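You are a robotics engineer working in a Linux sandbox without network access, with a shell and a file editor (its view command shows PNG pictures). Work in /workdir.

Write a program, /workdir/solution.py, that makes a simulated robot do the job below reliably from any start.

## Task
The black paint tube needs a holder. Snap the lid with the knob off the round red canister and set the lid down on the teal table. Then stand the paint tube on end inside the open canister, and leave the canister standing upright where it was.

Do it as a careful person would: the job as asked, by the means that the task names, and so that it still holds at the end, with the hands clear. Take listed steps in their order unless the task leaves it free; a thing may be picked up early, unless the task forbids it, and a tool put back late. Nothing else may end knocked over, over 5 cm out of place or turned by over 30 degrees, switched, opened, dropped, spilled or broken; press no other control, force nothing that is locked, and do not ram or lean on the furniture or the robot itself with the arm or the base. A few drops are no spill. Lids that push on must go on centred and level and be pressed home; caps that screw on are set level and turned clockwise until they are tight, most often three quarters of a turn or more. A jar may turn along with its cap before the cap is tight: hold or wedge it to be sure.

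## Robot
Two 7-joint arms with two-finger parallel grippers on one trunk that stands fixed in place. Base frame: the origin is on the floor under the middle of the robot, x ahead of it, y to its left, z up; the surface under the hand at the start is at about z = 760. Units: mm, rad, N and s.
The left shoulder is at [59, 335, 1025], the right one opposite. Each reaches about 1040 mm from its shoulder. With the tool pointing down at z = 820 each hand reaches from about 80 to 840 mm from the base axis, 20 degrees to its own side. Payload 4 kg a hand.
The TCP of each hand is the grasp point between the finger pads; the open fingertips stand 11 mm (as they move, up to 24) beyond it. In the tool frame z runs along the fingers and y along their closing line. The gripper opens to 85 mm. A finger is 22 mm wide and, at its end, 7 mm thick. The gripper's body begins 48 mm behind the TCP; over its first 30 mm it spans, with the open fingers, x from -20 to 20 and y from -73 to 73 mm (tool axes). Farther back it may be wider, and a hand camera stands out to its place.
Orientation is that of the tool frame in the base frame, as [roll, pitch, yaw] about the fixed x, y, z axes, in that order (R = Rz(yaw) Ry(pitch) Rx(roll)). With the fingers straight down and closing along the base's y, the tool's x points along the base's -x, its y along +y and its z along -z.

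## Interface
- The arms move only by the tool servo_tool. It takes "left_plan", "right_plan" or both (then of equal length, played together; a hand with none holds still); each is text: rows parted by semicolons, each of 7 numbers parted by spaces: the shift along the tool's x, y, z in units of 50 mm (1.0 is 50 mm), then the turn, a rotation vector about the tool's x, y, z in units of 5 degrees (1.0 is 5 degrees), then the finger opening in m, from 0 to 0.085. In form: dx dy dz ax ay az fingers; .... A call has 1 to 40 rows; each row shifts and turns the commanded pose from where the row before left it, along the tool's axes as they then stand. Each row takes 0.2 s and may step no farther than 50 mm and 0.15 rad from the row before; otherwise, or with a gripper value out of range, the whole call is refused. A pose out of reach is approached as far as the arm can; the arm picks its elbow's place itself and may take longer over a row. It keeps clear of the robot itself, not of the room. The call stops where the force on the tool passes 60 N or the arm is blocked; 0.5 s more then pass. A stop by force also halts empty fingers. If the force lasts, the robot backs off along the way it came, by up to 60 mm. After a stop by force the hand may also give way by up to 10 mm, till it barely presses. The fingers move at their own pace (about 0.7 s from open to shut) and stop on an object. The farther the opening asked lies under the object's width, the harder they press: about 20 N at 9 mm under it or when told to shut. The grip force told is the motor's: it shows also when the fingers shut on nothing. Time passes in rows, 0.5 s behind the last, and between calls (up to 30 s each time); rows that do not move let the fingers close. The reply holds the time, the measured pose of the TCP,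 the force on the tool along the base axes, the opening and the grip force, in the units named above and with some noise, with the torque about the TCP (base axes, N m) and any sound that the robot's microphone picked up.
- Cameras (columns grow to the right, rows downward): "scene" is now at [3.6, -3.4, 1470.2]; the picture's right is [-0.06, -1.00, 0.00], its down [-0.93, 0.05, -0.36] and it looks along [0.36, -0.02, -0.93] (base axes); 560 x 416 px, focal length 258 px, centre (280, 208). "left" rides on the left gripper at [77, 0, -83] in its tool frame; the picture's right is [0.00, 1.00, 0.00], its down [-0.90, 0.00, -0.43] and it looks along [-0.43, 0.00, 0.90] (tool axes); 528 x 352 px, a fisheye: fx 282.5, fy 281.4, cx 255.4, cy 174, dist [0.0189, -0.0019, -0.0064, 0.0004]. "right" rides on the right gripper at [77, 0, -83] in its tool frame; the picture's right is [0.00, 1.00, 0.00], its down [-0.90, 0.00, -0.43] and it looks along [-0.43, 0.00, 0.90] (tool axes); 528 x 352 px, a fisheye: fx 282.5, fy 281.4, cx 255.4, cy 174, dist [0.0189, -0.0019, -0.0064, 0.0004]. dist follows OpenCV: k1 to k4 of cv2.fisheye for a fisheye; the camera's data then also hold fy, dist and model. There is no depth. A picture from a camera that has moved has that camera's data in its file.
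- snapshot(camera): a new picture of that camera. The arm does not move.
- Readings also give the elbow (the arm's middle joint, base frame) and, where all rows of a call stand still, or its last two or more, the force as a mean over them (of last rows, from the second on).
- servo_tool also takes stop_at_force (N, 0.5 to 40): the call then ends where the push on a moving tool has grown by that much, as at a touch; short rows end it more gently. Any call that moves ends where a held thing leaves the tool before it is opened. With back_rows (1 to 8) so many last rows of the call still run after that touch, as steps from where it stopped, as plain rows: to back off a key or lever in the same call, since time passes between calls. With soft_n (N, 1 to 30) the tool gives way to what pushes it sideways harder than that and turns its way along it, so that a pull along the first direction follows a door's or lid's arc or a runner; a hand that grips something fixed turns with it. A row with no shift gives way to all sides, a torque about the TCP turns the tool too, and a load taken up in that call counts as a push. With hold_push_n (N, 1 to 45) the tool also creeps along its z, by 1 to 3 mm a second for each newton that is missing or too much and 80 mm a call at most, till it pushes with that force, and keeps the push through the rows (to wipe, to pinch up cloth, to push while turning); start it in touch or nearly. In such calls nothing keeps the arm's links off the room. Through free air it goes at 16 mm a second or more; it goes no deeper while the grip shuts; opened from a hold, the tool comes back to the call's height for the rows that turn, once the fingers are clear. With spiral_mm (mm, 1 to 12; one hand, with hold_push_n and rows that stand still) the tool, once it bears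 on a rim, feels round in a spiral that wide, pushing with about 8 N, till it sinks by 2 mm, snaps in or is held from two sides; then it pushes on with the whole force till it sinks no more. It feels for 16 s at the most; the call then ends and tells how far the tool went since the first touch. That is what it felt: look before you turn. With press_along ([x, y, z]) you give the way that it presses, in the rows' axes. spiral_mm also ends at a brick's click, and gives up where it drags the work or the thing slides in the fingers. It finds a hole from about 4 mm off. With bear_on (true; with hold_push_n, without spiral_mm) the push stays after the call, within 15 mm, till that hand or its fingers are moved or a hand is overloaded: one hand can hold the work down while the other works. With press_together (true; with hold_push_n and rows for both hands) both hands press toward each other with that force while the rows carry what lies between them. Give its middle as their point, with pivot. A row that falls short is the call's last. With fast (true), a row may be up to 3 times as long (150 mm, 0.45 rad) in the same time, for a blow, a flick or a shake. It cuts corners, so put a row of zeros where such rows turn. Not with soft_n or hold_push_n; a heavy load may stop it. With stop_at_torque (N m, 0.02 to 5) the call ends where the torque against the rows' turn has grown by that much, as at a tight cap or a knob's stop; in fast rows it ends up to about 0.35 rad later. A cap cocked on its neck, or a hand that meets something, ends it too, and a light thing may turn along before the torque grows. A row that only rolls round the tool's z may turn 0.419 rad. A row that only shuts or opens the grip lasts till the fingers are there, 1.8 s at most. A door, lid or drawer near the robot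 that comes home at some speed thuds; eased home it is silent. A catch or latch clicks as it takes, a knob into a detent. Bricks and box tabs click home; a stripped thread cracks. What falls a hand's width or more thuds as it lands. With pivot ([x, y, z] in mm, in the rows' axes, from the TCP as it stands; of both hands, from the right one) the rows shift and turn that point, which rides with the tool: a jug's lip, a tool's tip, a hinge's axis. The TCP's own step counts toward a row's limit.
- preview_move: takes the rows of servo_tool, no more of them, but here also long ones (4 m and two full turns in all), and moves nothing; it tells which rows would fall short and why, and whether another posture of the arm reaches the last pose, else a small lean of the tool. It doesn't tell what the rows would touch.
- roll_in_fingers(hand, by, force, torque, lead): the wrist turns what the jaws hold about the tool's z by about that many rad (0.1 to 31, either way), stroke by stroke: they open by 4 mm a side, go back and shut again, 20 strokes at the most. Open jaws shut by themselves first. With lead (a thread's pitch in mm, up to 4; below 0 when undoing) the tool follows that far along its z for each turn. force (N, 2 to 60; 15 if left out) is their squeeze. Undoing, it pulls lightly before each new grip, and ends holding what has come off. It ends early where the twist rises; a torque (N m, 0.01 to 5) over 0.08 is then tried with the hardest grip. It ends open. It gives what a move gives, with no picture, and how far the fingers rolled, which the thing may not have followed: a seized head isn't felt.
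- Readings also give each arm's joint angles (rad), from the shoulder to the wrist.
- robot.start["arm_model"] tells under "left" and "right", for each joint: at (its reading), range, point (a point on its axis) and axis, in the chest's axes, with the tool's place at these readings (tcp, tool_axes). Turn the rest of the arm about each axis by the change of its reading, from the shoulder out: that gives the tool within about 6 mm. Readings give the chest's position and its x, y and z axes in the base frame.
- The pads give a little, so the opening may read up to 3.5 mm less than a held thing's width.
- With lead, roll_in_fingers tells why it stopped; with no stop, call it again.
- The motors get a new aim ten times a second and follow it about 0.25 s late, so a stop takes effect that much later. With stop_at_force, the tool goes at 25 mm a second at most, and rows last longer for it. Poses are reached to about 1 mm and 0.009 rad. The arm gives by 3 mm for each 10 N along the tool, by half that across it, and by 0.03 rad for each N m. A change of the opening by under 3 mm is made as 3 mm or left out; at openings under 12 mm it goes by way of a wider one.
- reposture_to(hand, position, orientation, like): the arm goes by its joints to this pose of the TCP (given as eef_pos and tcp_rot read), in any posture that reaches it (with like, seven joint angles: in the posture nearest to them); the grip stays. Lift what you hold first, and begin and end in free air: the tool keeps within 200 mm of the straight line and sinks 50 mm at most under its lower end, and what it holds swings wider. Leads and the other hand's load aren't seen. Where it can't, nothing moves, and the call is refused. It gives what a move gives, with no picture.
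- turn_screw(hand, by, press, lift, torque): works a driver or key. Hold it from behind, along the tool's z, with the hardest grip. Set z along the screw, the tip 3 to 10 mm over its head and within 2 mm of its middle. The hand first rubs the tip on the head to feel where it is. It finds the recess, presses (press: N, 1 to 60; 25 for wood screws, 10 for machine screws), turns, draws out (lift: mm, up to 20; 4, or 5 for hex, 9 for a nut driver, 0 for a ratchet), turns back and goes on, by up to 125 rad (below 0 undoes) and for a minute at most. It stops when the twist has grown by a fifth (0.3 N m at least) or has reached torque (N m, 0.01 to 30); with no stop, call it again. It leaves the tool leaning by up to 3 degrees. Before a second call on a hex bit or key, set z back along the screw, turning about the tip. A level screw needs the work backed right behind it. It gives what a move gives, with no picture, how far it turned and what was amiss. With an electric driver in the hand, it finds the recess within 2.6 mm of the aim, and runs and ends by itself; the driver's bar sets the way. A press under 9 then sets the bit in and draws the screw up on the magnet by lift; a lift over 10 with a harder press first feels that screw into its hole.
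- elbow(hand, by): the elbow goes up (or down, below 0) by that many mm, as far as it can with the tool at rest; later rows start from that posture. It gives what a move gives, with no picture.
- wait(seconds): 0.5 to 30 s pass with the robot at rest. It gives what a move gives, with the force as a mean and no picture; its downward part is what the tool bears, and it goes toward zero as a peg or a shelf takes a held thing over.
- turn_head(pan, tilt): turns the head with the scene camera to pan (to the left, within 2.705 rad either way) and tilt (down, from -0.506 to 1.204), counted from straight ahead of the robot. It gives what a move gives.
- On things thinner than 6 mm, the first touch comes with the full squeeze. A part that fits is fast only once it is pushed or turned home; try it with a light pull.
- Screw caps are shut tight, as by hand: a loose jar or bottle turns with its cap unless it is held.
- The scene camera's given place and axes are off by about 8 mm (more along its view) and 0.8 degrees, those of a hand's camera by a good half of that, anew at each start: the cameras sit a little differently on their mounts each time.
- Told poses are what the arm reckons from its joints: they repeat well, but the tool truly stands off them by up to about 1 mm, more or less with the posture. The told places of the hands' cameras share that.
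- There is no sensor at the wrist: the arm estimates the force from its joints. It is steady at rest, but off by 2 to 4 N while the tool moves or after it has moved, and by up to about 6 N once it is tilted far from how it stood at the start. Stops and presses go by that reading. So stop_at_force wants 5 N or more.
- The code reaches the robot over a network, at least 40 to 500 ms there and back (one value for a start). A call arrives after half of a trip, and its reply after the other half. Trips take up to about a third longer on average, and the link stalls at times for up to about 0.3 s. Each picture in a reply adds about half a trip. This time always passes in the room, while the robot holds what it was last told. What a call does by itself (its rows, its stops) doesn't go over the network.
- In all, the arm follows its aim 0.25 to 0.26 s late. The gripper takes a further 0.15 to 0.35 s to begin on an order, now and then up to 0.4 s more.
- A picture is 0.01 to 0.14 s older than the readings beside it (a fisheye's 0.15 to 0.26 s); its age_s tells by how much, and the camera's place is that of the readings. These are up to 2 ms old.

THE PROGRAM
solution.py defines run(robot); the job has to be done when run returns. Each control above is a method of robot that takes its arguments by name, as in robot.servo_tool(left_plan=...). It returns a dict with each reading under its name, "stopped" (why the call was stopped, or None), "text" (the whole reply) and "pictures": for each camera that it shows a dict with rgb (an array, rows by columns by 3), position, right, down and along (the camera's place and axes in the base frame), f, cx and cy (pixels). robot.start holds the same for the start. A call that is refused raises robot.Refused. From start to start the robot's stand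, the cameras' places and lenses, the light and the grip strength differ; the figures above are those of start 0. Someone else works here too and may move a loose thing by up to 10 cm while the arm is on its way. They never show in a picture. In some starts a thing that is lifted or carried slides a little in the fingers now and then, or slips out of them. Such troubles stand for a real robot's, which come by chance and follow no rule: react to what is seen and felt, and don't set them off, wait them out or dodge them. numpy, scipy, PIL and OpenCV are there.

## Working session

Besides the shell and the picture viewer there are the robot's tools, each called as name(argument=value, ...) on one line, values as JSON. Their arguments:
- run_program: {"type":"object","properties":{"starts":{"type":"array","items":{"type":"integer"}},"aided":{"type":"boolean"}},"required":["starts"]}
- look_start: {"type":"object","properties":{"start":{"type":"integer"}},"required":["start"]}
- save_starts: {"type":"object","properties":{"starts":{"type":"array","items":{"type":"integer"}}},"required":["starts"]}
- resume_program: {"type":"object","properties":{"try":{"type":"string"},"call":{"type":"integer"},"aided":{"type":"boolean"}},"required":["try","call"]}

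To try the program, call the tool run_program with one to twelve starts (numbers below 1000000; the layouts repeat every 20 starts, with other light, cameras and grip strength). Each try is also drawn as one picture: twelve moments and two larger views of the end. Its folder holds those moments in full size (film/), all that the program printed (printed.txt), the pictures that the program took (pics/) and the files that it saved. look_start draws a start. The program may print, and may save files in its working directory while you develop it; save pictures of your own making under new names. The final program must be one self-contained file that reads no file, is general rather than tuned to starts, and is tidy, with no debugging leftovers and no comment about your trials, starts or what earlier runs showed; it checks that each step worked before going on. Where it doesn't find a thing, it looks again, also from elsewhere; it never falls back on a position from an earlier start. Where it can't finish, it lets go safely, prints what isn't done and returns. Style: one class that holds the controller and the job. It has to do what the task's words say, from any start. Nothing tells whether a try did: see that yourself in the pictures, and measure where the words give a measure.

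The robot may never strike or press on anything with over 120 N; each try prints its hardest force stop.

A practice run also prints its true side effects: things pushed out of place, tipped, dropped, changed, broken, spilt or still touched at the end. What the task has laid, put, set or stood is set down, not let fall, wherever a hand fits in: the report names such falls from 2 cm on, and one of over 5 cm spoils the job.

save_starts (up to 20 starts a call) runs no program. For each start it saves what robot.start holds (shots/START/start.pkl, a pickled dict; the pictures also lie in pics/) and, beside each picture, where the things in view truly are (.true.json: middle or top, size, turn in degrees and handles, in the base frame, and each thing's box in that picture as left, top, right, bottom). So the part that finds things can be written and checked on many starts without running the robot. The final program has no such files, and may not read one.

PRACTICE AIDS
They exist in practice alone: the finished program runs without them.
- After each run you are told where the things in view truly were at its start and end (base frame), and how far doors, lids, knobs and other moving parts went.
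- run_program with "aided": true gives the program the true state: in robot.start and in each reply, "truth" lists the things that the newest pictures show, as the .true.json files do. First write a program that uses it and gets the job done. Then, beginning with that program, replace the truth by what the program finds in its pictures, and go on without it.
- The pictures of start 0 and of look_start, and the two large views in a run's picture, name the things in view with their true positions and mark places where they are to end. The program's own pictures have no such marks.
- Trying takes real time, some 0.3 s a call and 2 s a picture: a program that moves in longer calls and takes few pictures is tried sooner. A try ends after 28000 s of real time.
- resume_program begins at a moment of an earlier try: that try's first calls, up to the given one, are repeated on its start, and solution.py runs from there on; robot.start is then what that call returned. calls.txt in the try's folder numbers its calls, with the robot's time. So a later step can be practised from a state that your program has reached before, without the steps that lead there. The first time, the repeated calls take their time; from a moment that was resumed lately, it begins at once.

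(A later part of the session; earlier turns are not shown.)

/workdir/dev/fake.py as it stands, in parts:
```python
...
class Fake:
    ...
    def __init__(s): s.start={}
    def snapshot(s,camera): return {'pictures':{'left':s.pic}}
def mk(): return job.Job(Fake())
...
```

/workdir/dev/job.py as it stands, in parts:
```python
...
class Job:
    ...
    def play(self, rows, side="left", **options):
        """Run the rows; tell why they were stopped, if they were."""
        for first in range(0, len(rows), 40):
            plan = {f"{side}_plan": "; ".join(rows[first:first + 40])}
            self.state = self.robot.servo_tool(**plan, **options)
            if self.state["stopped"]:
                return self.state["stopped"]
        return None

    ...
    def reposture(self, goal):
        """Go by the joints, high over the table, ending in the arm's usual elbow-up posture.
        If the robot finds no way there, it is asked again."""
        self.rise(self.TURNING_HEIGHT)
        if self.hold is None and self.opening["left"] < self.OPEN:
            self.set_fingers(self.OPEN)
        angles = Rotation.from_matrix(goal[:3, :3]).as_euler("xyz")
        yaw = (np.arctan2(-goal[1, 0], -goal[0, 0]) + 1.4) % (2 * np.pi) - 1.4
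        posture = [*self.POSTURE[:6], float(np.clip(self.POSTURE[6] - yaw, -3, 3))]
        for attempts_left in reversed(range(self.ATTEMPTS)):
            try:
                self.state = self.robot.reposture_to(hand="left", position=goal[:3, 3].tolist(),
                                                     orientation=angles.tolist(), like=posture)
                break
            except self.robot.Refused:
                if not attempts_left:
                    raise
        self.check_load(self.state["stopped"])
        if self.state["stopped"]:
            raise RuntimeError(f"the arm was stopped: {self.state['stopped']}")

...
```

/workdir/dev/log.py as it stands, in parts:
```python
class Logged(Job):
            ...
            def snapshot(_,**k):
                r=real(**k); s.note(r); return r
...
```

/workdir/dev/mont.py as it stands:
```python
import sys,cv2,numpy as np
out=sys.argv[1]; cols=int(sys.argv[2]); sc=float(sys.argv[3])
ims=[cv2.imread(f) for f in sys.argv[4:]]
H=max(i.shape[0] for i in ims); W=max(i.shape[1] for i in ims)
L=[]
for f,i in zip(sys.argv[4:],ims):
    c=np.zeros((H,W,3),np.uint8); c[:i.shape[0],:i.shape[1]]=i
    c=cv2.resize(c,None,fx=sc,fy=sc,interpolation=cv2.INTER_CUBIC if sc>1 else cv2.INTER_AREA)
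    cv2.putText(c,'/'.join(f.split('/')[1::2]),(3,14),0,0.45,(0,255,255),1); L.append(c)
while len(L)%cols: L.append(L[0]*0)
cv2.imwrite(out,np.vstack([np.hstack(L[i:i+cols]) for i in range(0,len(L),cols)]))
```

View /workdir/runs/057_start21/film.png

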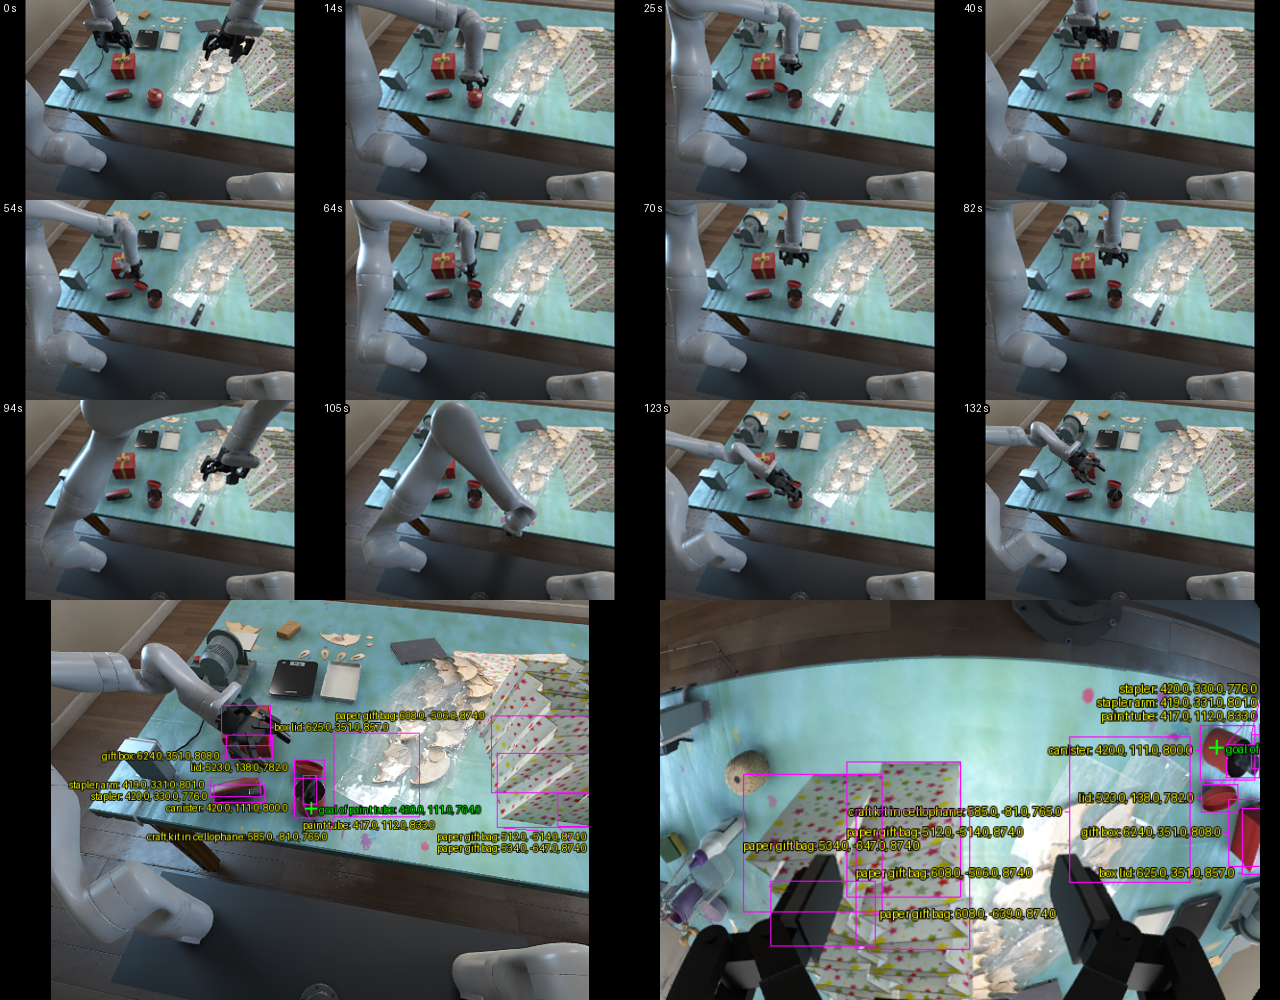

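run_program(starts=[122,123,124,125,126,127,128,129,130,131,132,133])

```text
start 122: the program ran to its end; ended at 86 s after 57 calls; force stops 0; side effects: none; picture: runs/058_start122/film.png
truly, at the start (base frame, mm): canister middle [370.0, 110.0, 800.0], turned 90.0 degrees; paint tube middle [329.0, -140.0, 775.0], turned 160.0 degrees; lid middle [370.0, 110.0, 848.0], turned 90.0 degrees; stapler arm middle [370.0, 331.0, 801.0], turned to -0.0 degrees (shut 0.0, open 9.0); box lid middle [570.0, 350.0, 857.0], turned 102.0 degrees; craft kit in cellophane middle [535.0, -81.0, 765.0], turned 66.0 degrees; stapler middle [370.0, 330.0, 776.0], turned 110.0 degrees; gift box middle [570.0, 350.0, 808.0], turned 102.0 degrees; craft kit in cellophane middle [554.0, -208.0, 768.0], turned 68.0 degrees; craft kit in cellophane middle [691.0, -127.0, 771.0], turned 66.0 degrees
truly, at the end (base frame, mm): canister middle [369.0, 110.0, 800.0], turned 90.0 degrees; paint tube middle [367.0, 112.0, 833.0], turned -118.0 degrees; oval tin top [369.0, 110.0, 764.0], turned 90.0 degrees; stapler arm middle [370.0, 331.0, 801.0], turned to -0.0 degrees (shut 0.0, open 9.0); lid middle [544.0, 159.0, 782.0], turned 90.0 degrees; stapler middle [370.0, 330.0, 776.0], turned 110.0 degrees; box lid middle [570.0, 350.0, 857.0], turned 102.0 degrees; gift box middle [570.0, 350.0, 808.0], turned 102.0 degrees; paper gift bag middle [461.0, -514.0, 874.0]; paper gift bag middle [558.0, -507.0, 874.0]; paper gift bag middle [484.0, -648.0, 874.0]; craft kit in cellophane middle [535.0, -81.0, 765.0], turned 66.0 degrees; paper gift bag middle [558.0, -640.0, 874.0]; paper gift bag middle [637.0, -509.0, 874.0]; disc sander plug middle [432.0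, 600.0, 845.0], turned 90.0 degrees
truly, parts that move: stapler arm turns from 0 (shut) to 9 (open) degrees: -0 at the start, -0 to -0 on the way, -0 at the end
Done: the lid lies on the table and the paint tube stands in the canister.

start 123: the program ran to its end; ended at 97 s after 57 calls; force stops 0; side effects: none; picture: runs/058_start123/film.png
truly, at the start (base frame, mm): canister middle [320.0, 110.0, 800.0], turned 90.0 degrees; paint tube middle [279.0, -140.0, 775.0], turned 160.0 degrees; oval tin top [320.0, 110.0, 764.0], turned 90.0 degrees; box lid middle [520.0, 350.0, 857.0], turned 102.0 degrees; gift box middle [520.0, 350.0, 808.0], turned 102.0 degrees; craft kit in cellophane middle [485.0, -81.0, 765.0], turned 66.0 degrees; lid middle [320.0, 110.0, 848.0], turned 90.0 degrees; stapler arm middle [320.0, 331.0, 801.0], turned to -0.0 degrees (shut 0.0, open 9.0); craft kit in cellophane middle [504.0, -208.0, 768.0], turned 68.0 degrees; craft kit in cellophane middle [641.0, -127.0, 771.0], turned 66.0 degrees; stapler middle [320.0, 330.0, 776.0], turned 110.0 degrees; craft kit in cellophane middle [627.0, -270.0, 773.0], turned 75.0 degrees; disc sander plug middle [382.0, 600.0, 845.0], turned 90.0 degrees; disc sander cord middle [543.0, 572.0, 768.0]; craft kit in cellophane middle [818.0, -203.0, 774.0], turned 63.0 degrees; paper gift bag middle [508.0, -507.0, 874.0]
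truly, at the end (base frame, mm): canister middle [320.0, 110.0, 800.0], turned 91.0 degrees; paint tube middle [319.0, 111.0, 833.0], turned -118.0 degrees; oval tin top [320.0, 110.0, 764.0], turned 91.0 degrees; stapler arm middle [320.0, 331.0, 801.0], turned to -0.0 degrees (shut 0.0, open 9.0); lid middle [496.0, 163.0, 782.0], turned 91.0 degrees; stapler middle [320.0, 330.0, 776.0], turned 110.0 degrees; box lid middle [520.0, 350.0, 857.0], turned 102.0 degrees; gift box middle [520.0, 350.0, 808.0], turned 102.0 degrees; paper gift bag middle [411.0, -514.0, 874.0]; paper gift bag middle [508.0, -507.0, 874.0]; paper gift bag middle [434.0, -648.0, 874.0]; paper gift bag middle [587.0, -509.0, 874.0]; paper gift bag middle [508.0, -640.0, 874.0]; craft kit in cellophane middle [485.0, -81.0, 765.0], turned 66.0 degrees; paper gift bag middle [583.0, -643.0, 874.0]; paper gift bag middle [657.0, -502.0, 874.0]
truly, parts that move: stapler arm turns from 0 (shut) to 9 (open) degrees: -0 at the start, -0 to -0 on the way, -0 at the end
Done: the lid lies on the table and the paint tube stands in the canister.

start 124: the program ran to its end; ended at 492 s after 251 calls; force stops 0; side effects: none; picture: runs/058_start124/film.png
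truly, at the start (base frame, mm): canister middle [370.0, 60.0, 800.0], turned 90.0 degrees; paint tube middle [329.0, -190.0, 775.0], turned 160.0 degrees; lid middle [370.0, 60.0, 848.0], turned 90.0 degrees; box lid middle [570.0, 300.0, 857.0], turned 102.0 degrees; stapler arm middle [369.0, 281.0, 801.0], turned to -0.0 degrees (shut 0.0, open 9.0); craft kit in cellophane middle [535.0, -131.0, 765.0], turned 66.0 degrees; craft kit in cellophane middle [554.0, -258.0, 768.0], turned 68.0 degrees; stapler middle [370.0, 280.0, 776.0], turned 110.0 degrees; gift box middle [570.0, 300.0, 808.0], turned 102.0 degrees; craft kit in cellophane middle [691.0, -177.0, 771.0], turned 66.0 degrees
truly, at the end (base frame, mm): canister middle [370.0, 59.0, 800.0], turned 90.0 degrees; paint tube middle [372.0, 60.0, 833.0], turned -123.0 degrees; oval tin top [370.0, 59.0, 764.0], turned 90.0 degrees; lid middle [490.0, 113.0, 782.0], turned -49.0 degrees; stapler arm middle [369.0, 281.0, 801.0], turned to -0.0 degrees (shut 0.0, open 9.0); stapler middle [370.0, 280.0, 776.0], turned 110.0 degrees; box lid middle [570.0, 300.0, 857.0], turned 102.0 degrees; gift box middle [570.0, 300.0, 808.0], turned 102.0 degrees; paper gift bag middle [462.0, -564.0, 874.0]; paper gift bag middle [558.0, -556.0, 874.0]; craft kit in cellophane middle [535.0, -131.0, 765.0], turned 66.0 degrees; paper gift bag middle [484.0, -697.0, 874.0]; disc sander plug middle [432.0, 550.0, 845.0], turned 90.0 degrees; paper gift bag middle [637.0, -558.0, 874.0]; paper gift bag middle [558.0, -689.0, 874.0]
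truly, parts that move: stapler arm turns from 0 (shut) to 9 (open) degrees: -0 at the start, -0 to -0 on the way, -0 at the end
Setback: what the hand held has slipped out
Setback: the lid could not be made out from close by
Setback: the lid could not be made out from close by
Setback: the fingers did not close on the lid
Setback: the fingers did not close on the lid
Done: the lid lies on the table and the paint tube stands in the canister.

start 125: the program ran to its end; ended at 85 s after 59 calls; force stops 0; side effects: none; picture: runs/058_start125/film.png
truly, at the start (base frame, mm): canister middle [420.0, 110.0, 800.0], turned 90.0 degrees; paint tube middle [379.0, -140.0, 775.0], turned 160.0 degrees; stapler arm middle [419.0, 331.0, 801.0], turned to -0.0 degrees (shut 0.0, open 9.0); box lid middle [620.0, 350.0, 857.0], turned 102.0 degrees; lid middle [420.0, 110.0, 848.0], turned 90.0 degrees; stapler middle [420.0, 330.0, 776.0], turned 110.0 degrees; gift box middle [620.0, 350.0, 808.0], turned 102.0 degrees; disc sander plug middle [482.0, 600.0, 845.0], turned 90.0 degrees; craft kit in cellophane middle [585.0, -81.0, 765.0], turned 66.0 degrees; craft kit in cellophane middle [604.0, -208.0, 768.0], turned 68.0 degrees; paper gift bag middle [512.0, -514.0, 874.0]
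truly, at the end (base frame, mm): canister middle [419.0, 110.0, 800.0], turned 90.0 degrees; paint tube middle [417.0, 111.0, 833.0], turned -122.0 degrees; oval tin top [419.0, 110.0, 764.0], turned 90.0 degrees; stapler arm middle [419.0, 331.0, 801.0], turned to -0.0 degrees (shut 0.0, open 9.0); lid middle [592.0, 165.0, 782.0], turned 90.0 degrees; stapler middle [420.0, 330.0, 776.0], turned 110.0 degrees; box lid middle [620.0, 350.0, 857.0], turned 102.0 degrees; gift box middle [620.0, 350.0, 808.0], turned 102.0 degrees; paper gift bag middle [512.0, -514.0, 874.0]; craft kit in cellophane middle [585.0, -81.0, 765.0], turned 66.0 degrees; paper gift bag middle [608.0, -506.0, 874.0]; paper gift bag middle [534.0, -647.0, 874.0]; paper gift bag middle [608.0, -639.0, 874.0]
truly, parts that move: stapler arm turns from 0 (shut) to 9 (open) degrees: -0 at the start, -0 to -0 on the way, -0 at the end
Done: the lid lies on the table and the paint tube stands in the canister.

start 126: the program ran to its end; ended at 79 s after 57 calls; force stops 0; side effects: none; picture: runs/058_start126/film.png
truly, at the start (base frame, mm): canister middle [370.0, 110.0, 800.0], turned 90.0 degrees; paint tube middle [329.0, -140.0, 775.0], turned 160.0 degrees; box lid middle [570.0, 350.0, 857.0], turned 102.0 degrees; craft kit in cellophane middle [535.0, -81.0, 765.0], turned 66.0 degrees; lid middle [370.0, 110.0, 848.0], turned 90.0 degrees; stapler arm middle [370.0, 331.0, 801.0], turned to -0.0 degrees (shut 0.0, open 9.0); gift box middle [570.0, 350.0, 808.0], turned 102.0 degrees; craft kit in cellophane middle [554.0, -208.0, 768.0], turned 68.0 degrees; stapler middle [370.0, 330.0, 776.0], turned 110.0 degrees; craft kit in cellophane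 middle [691.0, -127.0, 771.0], turned 66.0 degrees; disc sander plug middle [432.0, 600.0, 845.0], turned 90.0 degrees; craft kit in cellophane middle [677.0, -270.0, 773.0], turned 75.0 degrees; paper gift bag middle [461.0, -514.0, 874.0]; paper gift bag middle [558.0, -507.0, 874.0]
truly, at the end (base frame, mm): canister middle [370.0, 108.0, 800.0], turned 90.0 degrees; paint tube middle [368.0, 108.0, 833.0], turned -119.0 degrees; oval tin top [370.0, 108.0, 764.0], turned 90.0 degrees; stapler arm middle [370.0, 331.0, 801.0], turned to -0.0 degrees (shut 0.0, open 9.0); lid middle [549.0, 159.0, 782.0], turned 90.0 degrees; stapler middle [370.0, 330.0, 776.0], turned 110.0 degrees; box lid middle [570.0, 350.0, 857.0], turned 102.0 degrees; gift box middle [570.0, 350.0, 808.0], turned 102.0 degrees; paper gift bag middle [461.0, -514.0, 874.0]; paper gift bag middle [558.0, -507.0, 874.0]; paper gift bag middle [484.0, -648.0, 874.0]; craft kit in cellophane middle [535.0, -81.0, 765.0], turned 66.0 degrees; paper gift bag middle [558.0, -640.0, 874.0]; paper gift bag middle [637.0, -509.0, 874.0]
truly, parts that move: stapler arm turns from 0 (shut) to 9 (open) degrees: -0 at the start, -0 to -0 on the way, -0 at the end
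Done: the lid lies on the table and the paint tube stands in the canister.

start 127: the program ran to its end; ended at 103 s after 57 calls; force stops 0; side effects: none; picture: runs/058_start127/film.png
truly, at the start (base frame, mm): canister middle [320.0, 110.0, 800.0], turned 90.0 degrees; paint tube middle [279.0, -140.0, 775.0], turned 160.0 degrees; box lid middle [520.0, 350.0, 857.0], turned 102.0 degrees; gift box middle [520.0, 350.0, 808.0], turned 102.0 degrees; craft kit in cellophane middle [485.0, -81.0, 765.0], turned 66.0 degrees; stapler arm middle [320.0, 331.0, 801.0], turned to -0.0 degrees (shut 0.0, open 9.0); lid middle [320.0, 110.0, 848.0], turned 90.0 degrees; craft kit in cellophane middle [504.0, -208.0, 768.0], turned 68.0 degrees; stapler middle [320.0, 330.0, 776.0], turned 110.0 degrees; craft kit in cellophane middle [641.0, -127.0, 771.0], turned 66.0 degrees; disc sander plug middle [382.0, 600.0, 845.0], turned 90.0 degrees; craft kit in cellophane middle [627.0, -270.0, 773.0], turned 75.0 degrees; disc sander cord middle [543.0, 572.0, 768.0]; paper gift bag middle [508.0, -507.0, 874.0]; paper gift bag middle [411.0, -514.0, 874.0]; paper gift bag middle [587.0, -509.0, 874.0]
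truly, at the end (base frame, mm): canister middle [320.0, 109.0, 800.0], turned 90.0 degrees; paint tube middle [318.0, 111.0, 833.0], turned -119.0 degrees; oval tin top [320.0, 109.0, 764.0], turned 90.0 degrees; stapler arm middle [320.0, 331.0, 801.0], turned to -0.0 degrees (shut 0.0, open 9.0); lid middle [497.0, 155.0, 782.0], turned 90.0 degrees; stapler middle [320.0, 330.0, 776.0], turned 110.0 degrees; box lid middle [520.0, 350.0, 857.0], turned 102.0 degrees; gift box middle [520.0, 350.0, 808.0], turned 102.0 degrees; paper gift bag middle [411.0, -514.0, 874.0]; paper gift bag middle [508.0, -507.0, 874.0]; paper gift bag middle [434.0, -648.0, 874.0]; paper gift bag middle [587.0, -509.0, 874.0]; paper gift bag middle [508.0, -640.0, 874.0]; craft kit in cellophane middle [485.0, -81.0, 765.0], turned 66.0 degrees; disc sander plug middle [382.0, 600.0, 845.0], turned 90.0 degrees; paper gift bag middle [583.0, -643.0, 874.0]
truly, parts that move: stapler arm turns from 0 (shut) to 9 (open) degrees: -0 at the start, -0 to -0 on the way, -0 at the end
Done: the lid lies on the table and the paint tube stands in the canister.

start 128: the program ran to its end; ended at 86 s after 58 calls; force stops 0; side effects: none; picture: runs/058_start128/film.png
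truly, at the start (base frame, mm): canister middle [370.0, 60.0, 800.0], turned 90.0 degrees; paint tube middle [329.0, -190.0, 775.0], turned 160.0 degrees; oval tin top [370.0, 60.0, 764.0], turned 90.0 degrees; box lid middle [570.0, 300.0, 857.0], turned 102.0 degrees; craft kit in cellophane middle [554.0, -258.0, 768.0], turned 68.0 degrees; craft kit in cellophane middle [535.0, -131.0, 765.0], turned 66.0 degrees; stapler arm middle [369.0, 281.0, 801.0], turned to -0.0 degrees (shut 0.0, open 9.0); gift box middle [570.0, 300.0, 808.0], turned 102.0 degrees; lid middle [370.0, 60.0, 848.0], turned 90.0 degrees; stapler middle [370.0, 280.0, 776.0], turned 110.0 degrees; paper gift bag middle [558.0, -556.0, 874.0]; paper gift bag middle [462.0, -564.0, 874.0]; craft kit in cellophane middle [677.0, -320.0, 773.0], turned 75.0 degrees; craft kit in cellophane middle [691.0, -177.0, 771.0], turned 66.0 degrees; disc sander plug middle [432.0, 550.0, 845.0], turned 90.0 degrees; paper gift bag middle [637.0, -558.0, 874.0]
truly, at the end (base frame, mm): canister middle [370.0, 59.0, 800.0], turned 90.0 degrees; paint tube middle [366.0, 60.0, 833.0], turned -127.0 degrees; oval tin top [370.0, 59.0, 764.0], turned 90.0 degrees; stapler arm middle [369.0, 281.0, 801.0], turned to -0.0 degrees (shut 0.0, open 9.0); lid middle [542.0, 107.0, 782.0], turned 90.0 degrees; stapler middle [370.0, 280.0, 776.0], turned 110.0 degrees; box lid middle [570.0, 300.0, 857.0], turned 102.0 degrees; gift box middle [570.0, 300.0, 808.0], turned 102.0 degrees; paper gift bag middle [462.0, -564.0, 874.0]; paper gift bag middle [558.0, -556.0, 874.0]; craft kit in cellophane middle [535.0, -131.0, 765.0], turned 66.0 degrees; paper gift bag middle [484.0, -697.0, 874.0]; paper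 gift bag middle [637.0, -558.0, 874.0]; paper gift bag middle [558.0, -689.0, 874.0]
truly, parts that move: stapler arm turns from 0 (shut) to 9 (open) degrees: -0 at the start, -0 to -0 on the way, -0 at the end
Done: the lid lies on the table and the paint tube stands in the canister.

start 129: the program ran to its end; ended at 303 s after 149 calls; force stops 0; side effects: paint tube was dropped, not set down; picture: runs/058_start129/film.png
truly, at the start (base frame, mm): canister middle [420.0, 110.0, 800.0], turned 90.0 degrees; paint tube middle [379.0, -140.0, 775.0], turned 160.0 degrees; stapler arm middle [419.0, 331.0, 801.0], turned to -0.0 degrees (shut 0.0, open 9.0); box lid middle [620.0, 350.0, 857.0], turned 102.0 degrees; lid middle [420.0, 110.0, 848.0], turned 90.0 degrees; stapler middle [420.0, 330.0, 776.0], turned 110.0 degrees; gift box middle [620.0, 350.0, 808.0], turned 102.0 degrees; craft kit in cellophane middle [585.0, -81.0, 765.0], turned 66.0 degrees; craft kit in cellophane middle [604.0, -208.0, 768.0], turned 68.0 degrees; disc sander plug middle [482.0, 600.0, 845.0], turned 90.0 degrees; paper gift bag middle [512.0, -514.0, 874.0]
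truly, at the end (base frame, mm): canister middle [420.0, 109.0, 800.0], turned 90.0 degrees; paint tube middle [326.0, -55.0, 771.0], turned -120.0 degrees; oval tin top [420.0, 109.0, 764.0], turned 90.0 degrees; craft kit in cellophane middle [585.0, -81.0, 765.0], turned 66.0 degrees; paper gift bag middle [512.0, -514.0, 874.0]; craft kit in cellophane middle [604.0, -208.0, 768.0], turned 68.0 degrees; paper gift bag middle [608.0, -506.0, 874.0]; paper gift bag middle [534.0, -647.0, 874.0]; lid middle [593.0, 160.0, 782.0], turned 90.0 degrees; paper gift bag middle [608.0, -639.0, 874.0]
truly, parts that move: stapler arm turns from 0 (shut) to 9 (open) degrees: -0 at the start, -0 to -0 on the way, -0 at the end
Setback: what the hand held has slipped out
Setback: the paint tube was not found
Setback: the paint tube was not found
Setback: the paint tube is not between the fingers
Setback: the paint tube was not found
Setback: the paint tube is not between the fingers
Not done: standing the paint tube in the canister.

start 130: the program ran to its end; ended at 95 s after 57 calls; force stops 0; side effects: none; picture: runs/058_start130/film.png
truly, at the start (base frame, mm): canister middle [370.0, 110.0, 800.0], turned 90.0 degrees; paint tube middle [329.0, -140.0, 775.0], turned 160.0 degrees; box lid middle [570.0, 350.0, 857.0], turned 102.0 degrees; gift box middle [570.0, 350.0, 808.0], turned 102.0 degrees; craft kit in cellophane middle [535.0, -81.0, 765.0], turned 66.0 degrees; stapler arm middle [369.0, 331.0, 801.0], turned to -0.0 degrees (shut 0.0, open 9.0); craft kit in cellophane middle [554.0, -208.0, 768.0], turned 68.0 degrees; lid middle [370.0, 110.0, 848.0], turned 90.0 degrees; disc sander plug middle [432.0, 600.0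, 845.0], turned 90.0 degrees; stapler middle [370.0, 330.0, 776.0], turned 110.0 degrees; disc sander cord middle [593.0, 572.0, 768.0]; craft kit in cellophane middle [691.0, -127.0, 771.0], turned 66.0 degrees; paper gift bag middle [462.0, -514.0, 874.0]; craft kit in cellophane middle [677.0, -270.0, 773.0], turned 75.0 degrees; paper gift bag middle [558.0, -506.0, 874.0]
truly, at the end (base frame, mm): canister middle [370.0, 108.0, 800.0], turned 90.0 degrees; paint tube middle [367.0, 112.0, 833.0], turned -119.0 degrees; oval tin top [370.0, 108.0, 764.0], turned 90.0 degrees; stapler arm middle [369.0, 331.0, 801.0], turned to -0.0 degrees (shut 0.0, open 9.0); lid middle [546.0, 159.0, 782.0], turned 90.0 degrees; stapler middle [370.0, 330.0, 776.0], turned 110.0 degrees; box lid middle [570.0, 350.0, 857.0], turned 102.0 degrees; gift box middle [570.0, 350.0, 808.0], turned 102.0 degrees; paper gift bag middle [462.0, -514.0, 874.0]; paper gift bag middle [558.0, -506.0, 874.0]; paper gift bag middle [484.0, -647.0, 874.0]; craft kit in cellophane middle [535.0, -81.0, 765.0], turned 66.0 degrees; paper gift bag middle [558.0, -639.0, 874.0]; paper gift bag middle [637.0, -508.0, 874.0]; disc sander plug middle [432.0, 600.0, 845.0], turned 90.0 degrees
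truly, parts that move: stapler arm turns from 0 (shut) to 9 (open) degrees: -0 at the start, -0 to -0 on the way, -0 at the end
Done: the lid lies on the table and the paint tube stands in the canister.

start 131: the program ran to its end; ended at 80 s after 57 calls; force stops 0; side effects: none; picture: runs/058_start131/film.png
truly, at the start (base frame, mm): canister middle [320.0, 110.0, 800.0], turned 90.0 degrees; paint tube middle [279.0, -140.0, 775.0], turned 160.0 degrees; box lid middle [520.0, 350.0, 857.0], turned 102.0 degrees; gift box middle [520.0, 350.0, 808.0], turned 102.0 degrees; lid middle [320.0, 110.0, 848.0], turned 90.0 degrees; stapler arm middle [320.0, 331.0, 801.0], turned to -0.0 degrees (shut 0.0, open 9.0); craft kit in cellophane middle [485.0, -81.0, 765.0], turned 66.0 degrees; craft kit in cellophane middle [504.0, -208.0, 768.0], turned 68.0 degrees; stapler middle [320.0, 330.0, 776.0], turned 110.0 degrees; craft kit in cellophane middle [641.0, -127.0, 771.0], turned 66.0 degrees; disc sander plug middle [382.0, 600.0, 845.0], turned 90.0 degrees; craft kit in cellophane middle [627.0, -270.0, 773.0], turned 75.0 degrees; paper gift bag middle [508.0, -507.0, 874.0]; paper gift bag middle [411.0, -514.0, 874.0]
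truly, at the end (base frame, mm): canister middle [320.0, 110.0, 800.0], turned 90.0 degrees; paint tube middle [320.0, 111.0, 833.0], turned -115.0 degrees; oval tin top [320.0, 110.0, 764.0], turned 90.0 degrees; stapler arm middle [320.0, 331.0, 801.0], turned to -0.0 degrees (shut 0.0, open 9.0); lid middle [496.0, 160.0, 782.0], turned 90.0 degrees; stapler middle [320.0, 330.0, 776.0], turned 110.0 degrees; box lid middle [520.0, 350.0, 857.0], turned 102.0 degrees; gift box middle [520.0, 350.0, 808.0], turned 102.0 degrees; paper gift bag middle [411.0, -514.0, 874.0]; paper gift bag middle [508.0, -507.0, 874.0]; paper gift bag middle [434.0, -648.0, 874.0]; paper gift bag middle [587.0, -509.0, 874.0]; paper gift bag middle [508.0, -640.0, 874.0]; craft kit in cellophane middle [485.0, -81.0, 765.0], turned 66.0 degrees; disc sander plug middle [382.0, 600.0, 845.0], turned 90.0 degrees; paper gift bag middle [583.0, -643.0, 874.0]
truly, parts that move: stapler arm turns from 0 (shut) to 9 (open) degrees: -0 at the start, -0 to -0 on the way, -0 at the end
Done: the lid lies on the table and the paint tube stands in the canister.

start 132: the program ran to its end; ended at 308 s after 143 calls; force stops 0; side effects: none; picture: runs/058_start132/film.png
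truly, at the start (base frame, mm): canister middle [420.0, 110.0, 800.0], turned 90.0 degrees; paint tube middle [379.0, -140.0, 775.0], turned 160.0 degrees; craft kit in cellophane middle [585.0, -81.0, 765.0], turned 66.0 degrees; craft kit in cellophane middle [604.0, -208.0, 768.0], turned 68.0 degrees; lid middle [420.0, 110.0, 848.0], turned 90.0 degrees; stapler arm middle [420.0, 331.0, 801.0], turned to -0.0 degrees (shut 0.0, open 9.0); craft kit in cellophane middle [741.0, -127.0, 771.0], turned 66.0 degrees; stapler middle [420.0, 330.0, 776.0], turned 110.0 degrees; box lid middle [620.0, 350.0, 857.0], turned 102.0 degrees; craft kit in cellophane middle [727.0, -270.0, 773.0], turned 75.0 degrees; gift box middle [620.0, 350.0, 808.0], turned 102.0 degrees; paper gift bag middle [608.0, -507.0, 874.0]; paper gift bag middle [511.0, -514.0, 874.0]; paper gift bag middle [687.0, -509.0, 874.0]
truly, at the end (base frame, mm): canister middle [420.0, 108.0, 800.0], turned 90.0 degrees; paint tube middle [417.0, 108.0, 833.0], turned -117.0 degrees; oval tin top [420.0, 108.0, 764.0], turned 90.0 degrees; lid middle [509.0, 180.0, 782.0], turned -80.0 degrees; stapler arm middle [420.0, 331.0, 801.0], turned to -0.0 degrees (shut 0.0, open 9.0); stapler middle [420.0, 330.0, 776.0], turned 110.0 degrees; box lid middle [620.0, 350.0, 857.0], turned 102.0 degrees; gift box middle [620.0, 350.0, 808.0], turned 102.0 degrees; paper gift bag middle [511.0, -514.0, 874.0]; craft kit in cellophane middle [585.0, -81.0, 765.0], turned 66.0 degrees; paper gift bag middle [608.0, -507.0, 874.0]; paper gift bag middle [534.0, -648.0, 874.0]; paper gift bag middle [608.0, -640.0, 874.0]
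truly, parts that move: stapler arm turns from 0 (shut) to 9 (open) degrees: -0 at the start, -0 to -0 on the way, -0 at the end
Setback: what the hand held has slipped out
Setback: what the hand held has slipped out
Setback: the fingers did not close on the lid
Setback: the fingers did not close on the lid
Done: the lid lies on the table and the paint tube stands in the canister.

start 133: the program ran to its end; ended at 88 s after 57 calls; force stops 0; side effects: none; picture: runs/058_start133/film.png
truly, at the start (base frame, mm): canister middle [370.0, 110.0, 800.0], turned 90.0 degrees; paint tube middle [329.0, -140.0, 775.0], turned 160.0 degrees; box lid middle [570.0, 350.0, 857.0], turned 102.0 degrees; stapler arm middle [370.0, 331.0, 801.0], turned to -0.0 degrees (shut 0.0, open 9.0); lid middle [370.0, 110.0, 848.0], turned 90.0 degrees; gift box middle [570.0, 350.0, 808.0], turned 102.0 degrees; stapler middle [370.0, 330.0, 776.0], turned 110.0 degrees; craft kit in cellophane middle [535.0, -81.0, 765.0], turned 66.0 degrees; craft kit in cellophane middle [554.0, -208.0, 768.0], turned 68.0 degrees; disc sander plug middle [432.0, 600.0, 845.0], turned 90.0 degrees; craft kit in cellophane middle [691.0, -127.0, 771.0], turned 66.0 degrees; disc sander cord middle [593.0, 572.0, 768.0]
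truly, at the end (base frame, mm): canister middle [370.0, 109.0, 800.0], turned 90.0 degrees; paint tube middle [368.0, 109.0, 833.0], turned -115.0 degrees; oval tin top [370.0, 109.0, 764.0], turned 90.0 degrees; stapler arm middle [370.0, 331.0, 801.0], turned to -0.0 degrees (shut 0.0, open 9.0); lid middle [547.0, 152.0, 782.0], turned 90.0 degrees; stapler middle [370.0, 330.0, 776.0], turned 110.0 degrees; box lid middle [570.0, 350.0, 857.0], turned 102.0 degrees; gift box middle [570.0, 350.0, 808.0], turned 102.0 degrees; paper gift bag middle [461.0, -514.0, 874.0]; paper gift bag middle [558.0, -507.0, 874.0]; paper gift bag middle [484.0, -648.0, 874.0]; craft kit in cellophane middle [535.0, -81.0, 765.0], turned 66.0 degrees; paper gift bag middle [558.0, -640.0, 874.0]; paper gift bag middle [637.0, -509.0, 874.0]; disc sander plug middle [432.0, 600.0, 845.0], turned 90.0 degrees
truly, parts that move: stapler arm turns from 0 (shut) to 9 (open) degrees: -0 at the start, -0 to -0 on the way, -0 at the end
Done: the lid lies on the table and the paint tube stands in the canister.
```

View /workdir/runs/058_start129/film.png

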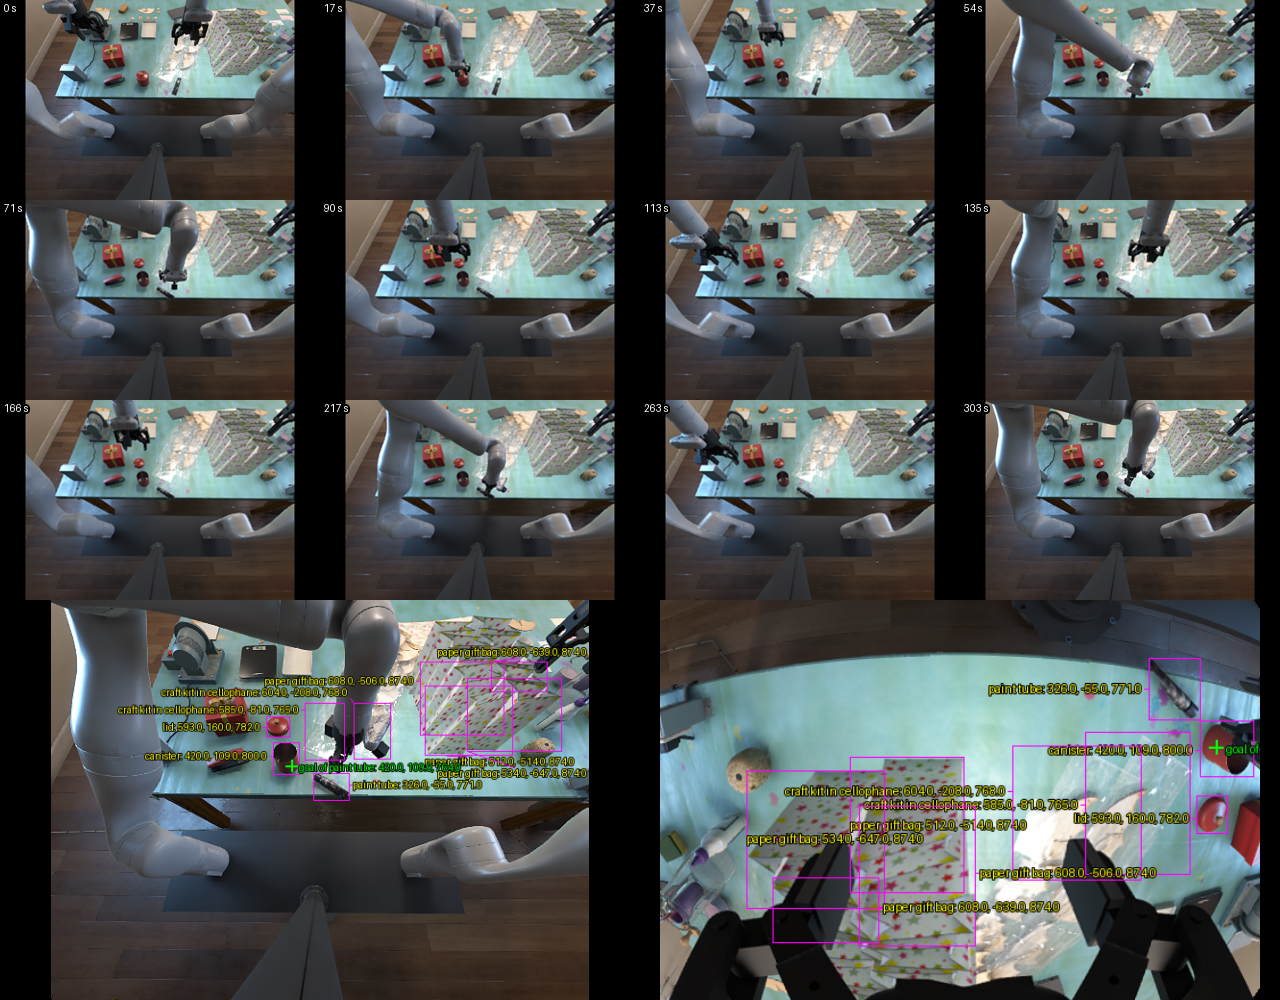

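```bash
cd /workdir && sed -n 24,149p runs/058_start129/calls.txt | sed 's/ s / /; s/servo_tool/sv/; s/reposture_to/rp/; s/snapshot/PIC/' | tr '\n' ';'; echo; ls runs/058_start129/pics/*_left.png | xargs -n1 basename | tr '\n' ' '; cat dev/fake.py; cat dev/x6.py
```

```text
24 38.6 PIC;25 40.6 sv;26 42.5 rp;27 42.7 PIC;28 44.2 rp;29 44.5 PIC;30 48.5 rp;31 48.8 PIC;32 52.0 sv;33 53.4 sv;34 53.6 PIC;35 56.2 sv;36 58.9 sv;37 59.1 PIC;38 62.1 sv;39 63.6 sv;40 65.3 sv;41 67.6 rp;42 68.8 wait;43 70.9 sv;44 71.8 sv;45 72.8 sv;46 74.5 sv;47 79.1 rp;48 80.3 sv;49 80.5 PIC;50 82.8 sv;51 83.0 PIC;52 84.9 sv;53 88.2 rp;54 88.4 PIC;55 90.1 rp;56 90.3 PIC;57 95.5 rp;58 95.7 PIC;59 100.6 rp;60 100.9 PIC;61 106.2 rp;62 106.4 PIC;63 112.7 rp;64 112.9 PIC;65 118.9 rp;66 120.0 sv;67 120.2 PIC;68 122.7 sv;69 122.9 PIC;70 124.6 sv;71 127.9 rp;72 128.1 PIC;73 129.8 rp;74 130.0 PIC;75 135.1 rp;76 135.3 PIC;77 139.5 rp;78 139.7 PIC;79 145.0 rp;80 145.2 PIC;81 151.4 rp;82 151.7 PIC;83 157.6 rp;84 158.7 sv;85 158.9 PIC;86 161.0 sv;87 161.2 PIC;88 162.9 sv;89 166.1 rp;90 166.3 PIC;91 167.9 rp;92 168.2 PIC;93 172.6 rp;94 172.8 PIC;95 187.7 rp;96 189.0 sv;97 190.4 sv;98 190.7 PIC;99 193.2 sv;100 205.8 rp;101 206.0 PIC;102 211.9 rp;103 213.1 sv;104 214.4 sv;105 214.6 PIC;106 217.5 sv;107 220.2 sv;108 220.4 PIC;109 223.7 sv;110 224.8 sv;111 226.5 sv;112 230.9 rp;113 232.1 sv;114 232.3 PIC;115 234.6 sv;116 234.8 PIC;117 236.5 sv;118 239.8 rp;119 240.0 PIC;120 241.6 rp;121 241.9 PIC;122 246.0 rp;123 246.2 PIC;124 251.4 rp;125 251.7 PIC;126 257.2 rp;127 257.4 PIC;128 263.2 rp;129 263.4 PIC;130 269.2 rp;131 270.4 sv;132 270.6 PIC;133 272.8 sv;134 273.1 PIC;135 275.0 sv;136 278.2 rp;137 278.4 PIC;138 280.1 rp;139 280.3 PIC;140 284.1 rp;141 284.4 PIC;142 291.2 rp;143 292.4 sv;144 293.9 sv;145 294.1 PIC;146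 296.9 sv;147 299.7 sv;148 299.9 PIC;149 303.0 sv;
000_left.png 005_left.png 007_left.png 009_left.png 012_left.png 015_left.png 030_left.png 034_left.png 036_left.png 039_left.png 042_left.png 047_left.png 062_left.png 064_left.png 068_left.png 071_left.png 074_left.png 077_left.png 080_left.png 083_left.png 087_left.png 089_left.png 093_left.png 095_left.png 098_left.png 100_left.png 103_left.png 105_left.png 109_left.png 111_left.png 115_left.png 117_left.png 119_left.png 124_left.png 128_left.png 132_left.png 136_left.png 143_left.png 145_left.png 148_left.png 150_left.png 153_left.png 155_left.png 157_left.png 160_left.png 163_left.png 165_left.png 169_left.png 171_left.png 173_left.png 178_left.png 181_left.png from off import *
import job,time
class Fake:
    Refused=KeyError
    def __init__(s): s.start={}
    def snapshot(s,camera): return {'pictures':{'left':s.pic}}
def mk(): return job.Job(Fake())
def put(J,path,start,gap=85):
    v=view(path,start); J.robot.pic={k:v[k] for k in('rgb','position','right','down','along','f','fy','cx','cy','dist')}
    J.state={'left_eef_pos':v['p'],'left_tcp_rot':Rotation.from_matrix(v['R']).as_euler('xyz'),'left_finger_gap':gap}
def axis_of(t):
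    a=np.radians(t['yaw']); b=np.radians(t['tilt']); return a,b

def cal(J,path,s):
    put(J,path,s); J.mount=J.see_fingertips(J.look())
class X(Logged):
    def get_ready(s):
        super().get_ready()
        s.handled|={'lid','paint tube'}; s.canister=np.array([*s.known['canister'][:2],760.])
    def remove_lid(s): pass
def run(robot): X(robot).run()
```

```bash
cd /workdir && python3 dev/mont.py v/p129.png 3 0.95 runs/058_start129/pics/{047,068,071,074,119,124,128,132,136}_left.png; cat dev/off.py
```

```text
import numpy as np, cv2, json, pickle, glob, os, sys
sys.path.insert(0,'/workdir/dev')
from vis import *
import cam
np.set_printoptions(precision=1,suppress=True,linewidth=170)
def mount(start,h='left'):
    start=start if start<40 else 2; D=pickle.load(open(f'/workdir/shots/{start}/start.pkl','rb')); c=D['pictures'][h]
    R=Rotation.from_euler('xyz',D[h+'_tcp_rot']).as_matrix(); A=np.column_stack([c['right'],c['down'],c['along']])
    return R.T@(np.array(c['position'])-D[h+'_eef_pos']),R.T@A
def view(path,start,h='left'):
    c=cam.load(path); c['axes']=np.column_stack([c['right'],c['down'],c['along']])
    if h!='scene':
        t,A=mount(start,h); c['R']=c['axes']@A.T; c['p']=c['position']-c['R']@t
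    c['clear']=np.ones(c['rgb'].shape[:2],np.float32); c['clear'][:2]=0; c['clear'][-2:]=0; c['clear'][:,:2]=0; c['clear'][:,-2:]=0
    return c
def draw(v,d,sc=2):
    im=cv2.resize(v['rgb'][:,:,::-1],None,fx=sc,fy=sc,interpolation=cv2.INTER_CUBIC)
    if 'uv' in d:
      for u,e,k,s in zip(d['uv'],d['edge'],d['use'],d['seen']):
        if s: cv2.circle(im,tuple(np.round((u+.5)*sc-.5).astype(int).tolist()),1,(0,255,255),-1)
        if k: cv2.circle(im,tuple(np.round((e+.5)*sc-.5).astype(int).tolist()),1,(255,0,255),-1)
    return im
def truths(run):
    out={}
    pics=sorted(p for p in glob.glob(run+'/pics/*.png') if not os.path.basename(p).startswith('000'))
    for i,p in enumerate(pics):
        r=pickle.load(open(f'{run}/{i+1}.pkl','rb')); out[os.path.basename(p)]=r
    return out
def pads(gap=85):
    return [box((-9.6,9.6),(s*gap/2,s*(gap/2+7.6)),(-26,11)) for s in(-1,1)]
def blank(v,m,clouds):
    for c in clouds: cv2.fillConvexPoly(m,np.round(outline(v,c@v['R'].T+v['p'],60)[1]).astype(np.int32),0)
def calib(v,dbg=None):
    f=darkness(v['rgb'])
    shape=lambda x:[(c-x)@v['R'].T+v['p'] for c in pads()]
    x=np.zeros(3)
    for reach in(24,12,6,3,3):
        clear=v['clear'].copy()
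        blank(v,clear,[np.vstack([box((-8,16),(s*46,s*60),(2,)),box((-8,20),(s*46,s*80),(-30,))])-x for s in(-1,1)]+[box((-25,15),(-60,60),(-20,-35))-x])
        x,q,seen=fit(v,f,shape,x,reach=(reach,),least=0.2,clear=clear,dbg=dbg,count=100)
    return x,q
def hand(gap):
    tip=11+12.5*np.sqrt(max(0,1-(gap/85)**2)); g=gap/2
    return [np.vstack([box((-12,12),(s*(g-1.5),s*(g+9)),(tip+2,tip-38)),box((-12,14),(s*(g+16),),(tip-10,)),box((-12,20),(s*(g+25),),(-35,))]) for s in(-1,1)]+[box((-12,20),(s*(g+5),s*80),(tip-32,-48)) for s in(-1,1)]
_C={}
def cview(run,name,s,gap=85,h='left'):
    if (s,h) not in _C:
        _C[s,h]=calib(view(f'/workdir/shots/{s}/pics/000_{h}.png',s,h))[0] if h=='right' else calib(view(sorted(glob.glob(run+'/pics/0[0-9][1-9]_left.png'))[1],s))[0]
    v=view(f'{run}/pics/{name}',s,h); v['position']=v['position']+v['R']@_C[s,h]
    blank(v,v['clear'],hand(gap)); return v
def thing(r,n): return [t for t in r['truth'] if t['name']==n][0]
```

View /workdir/v/p129.png

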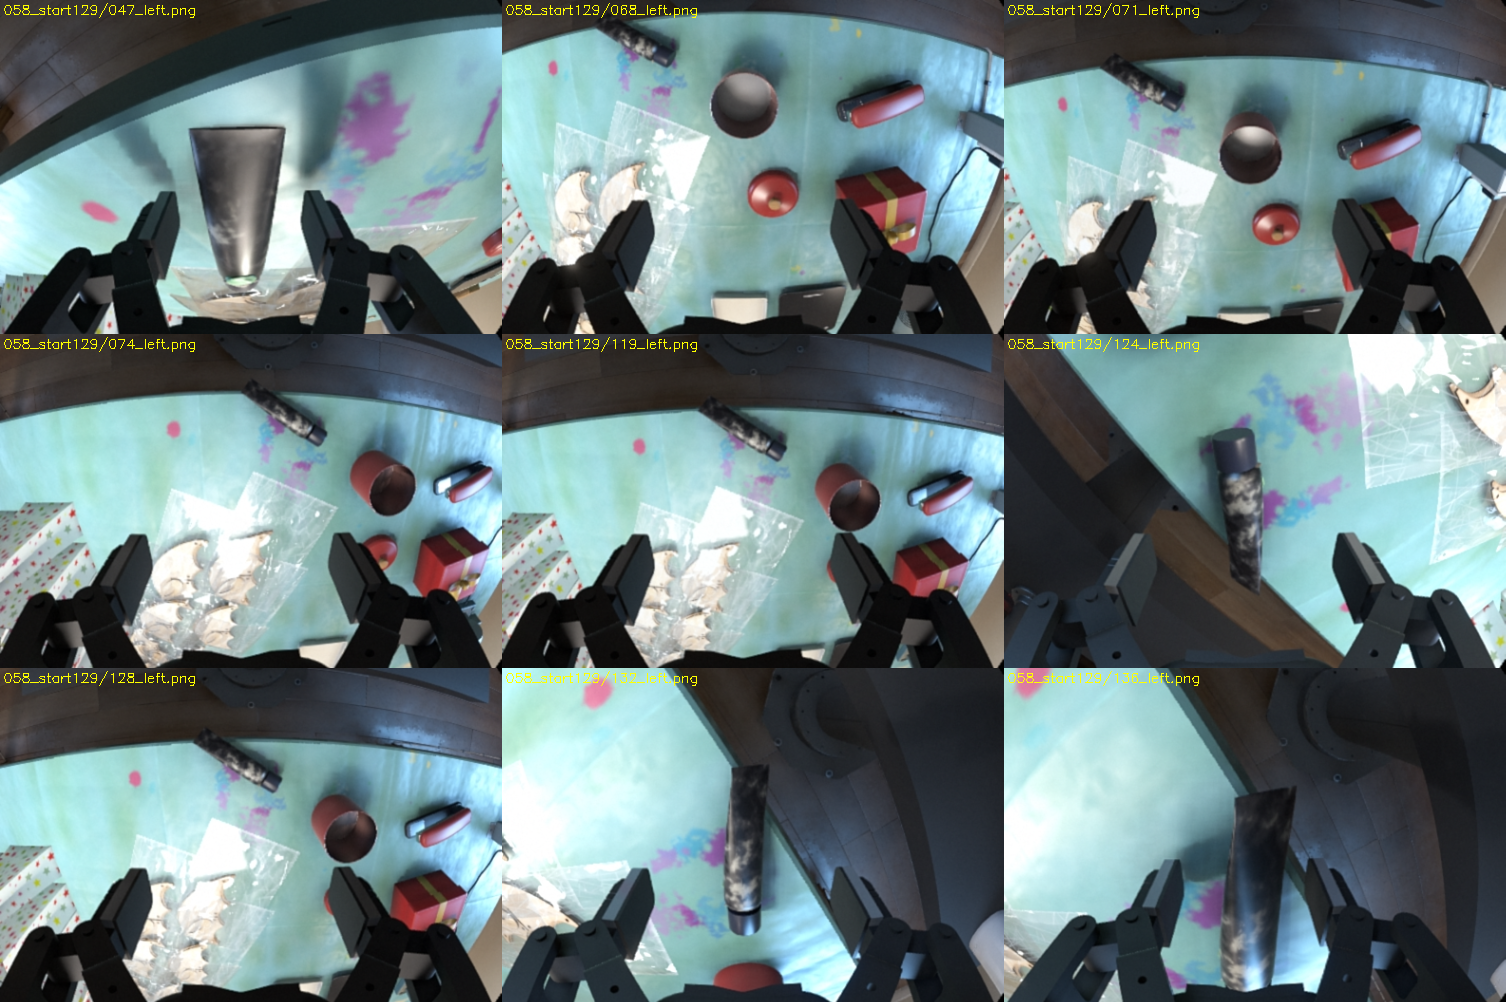

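```bash
cd /workdir && cp dev/job.py dev/job_v5.py && cat > solution.py <<'E'
def run(robot):
    r=robot.snapshot(camera='scene')
    print([t for t in r['truth'] if t['name'] in('paint tube','lid')])
    print(robot.start['left_eef_pos'],robot.start['left_finger_gap'],robot.start['text'][-300:])
E
echo
```

```text
(no output)
```

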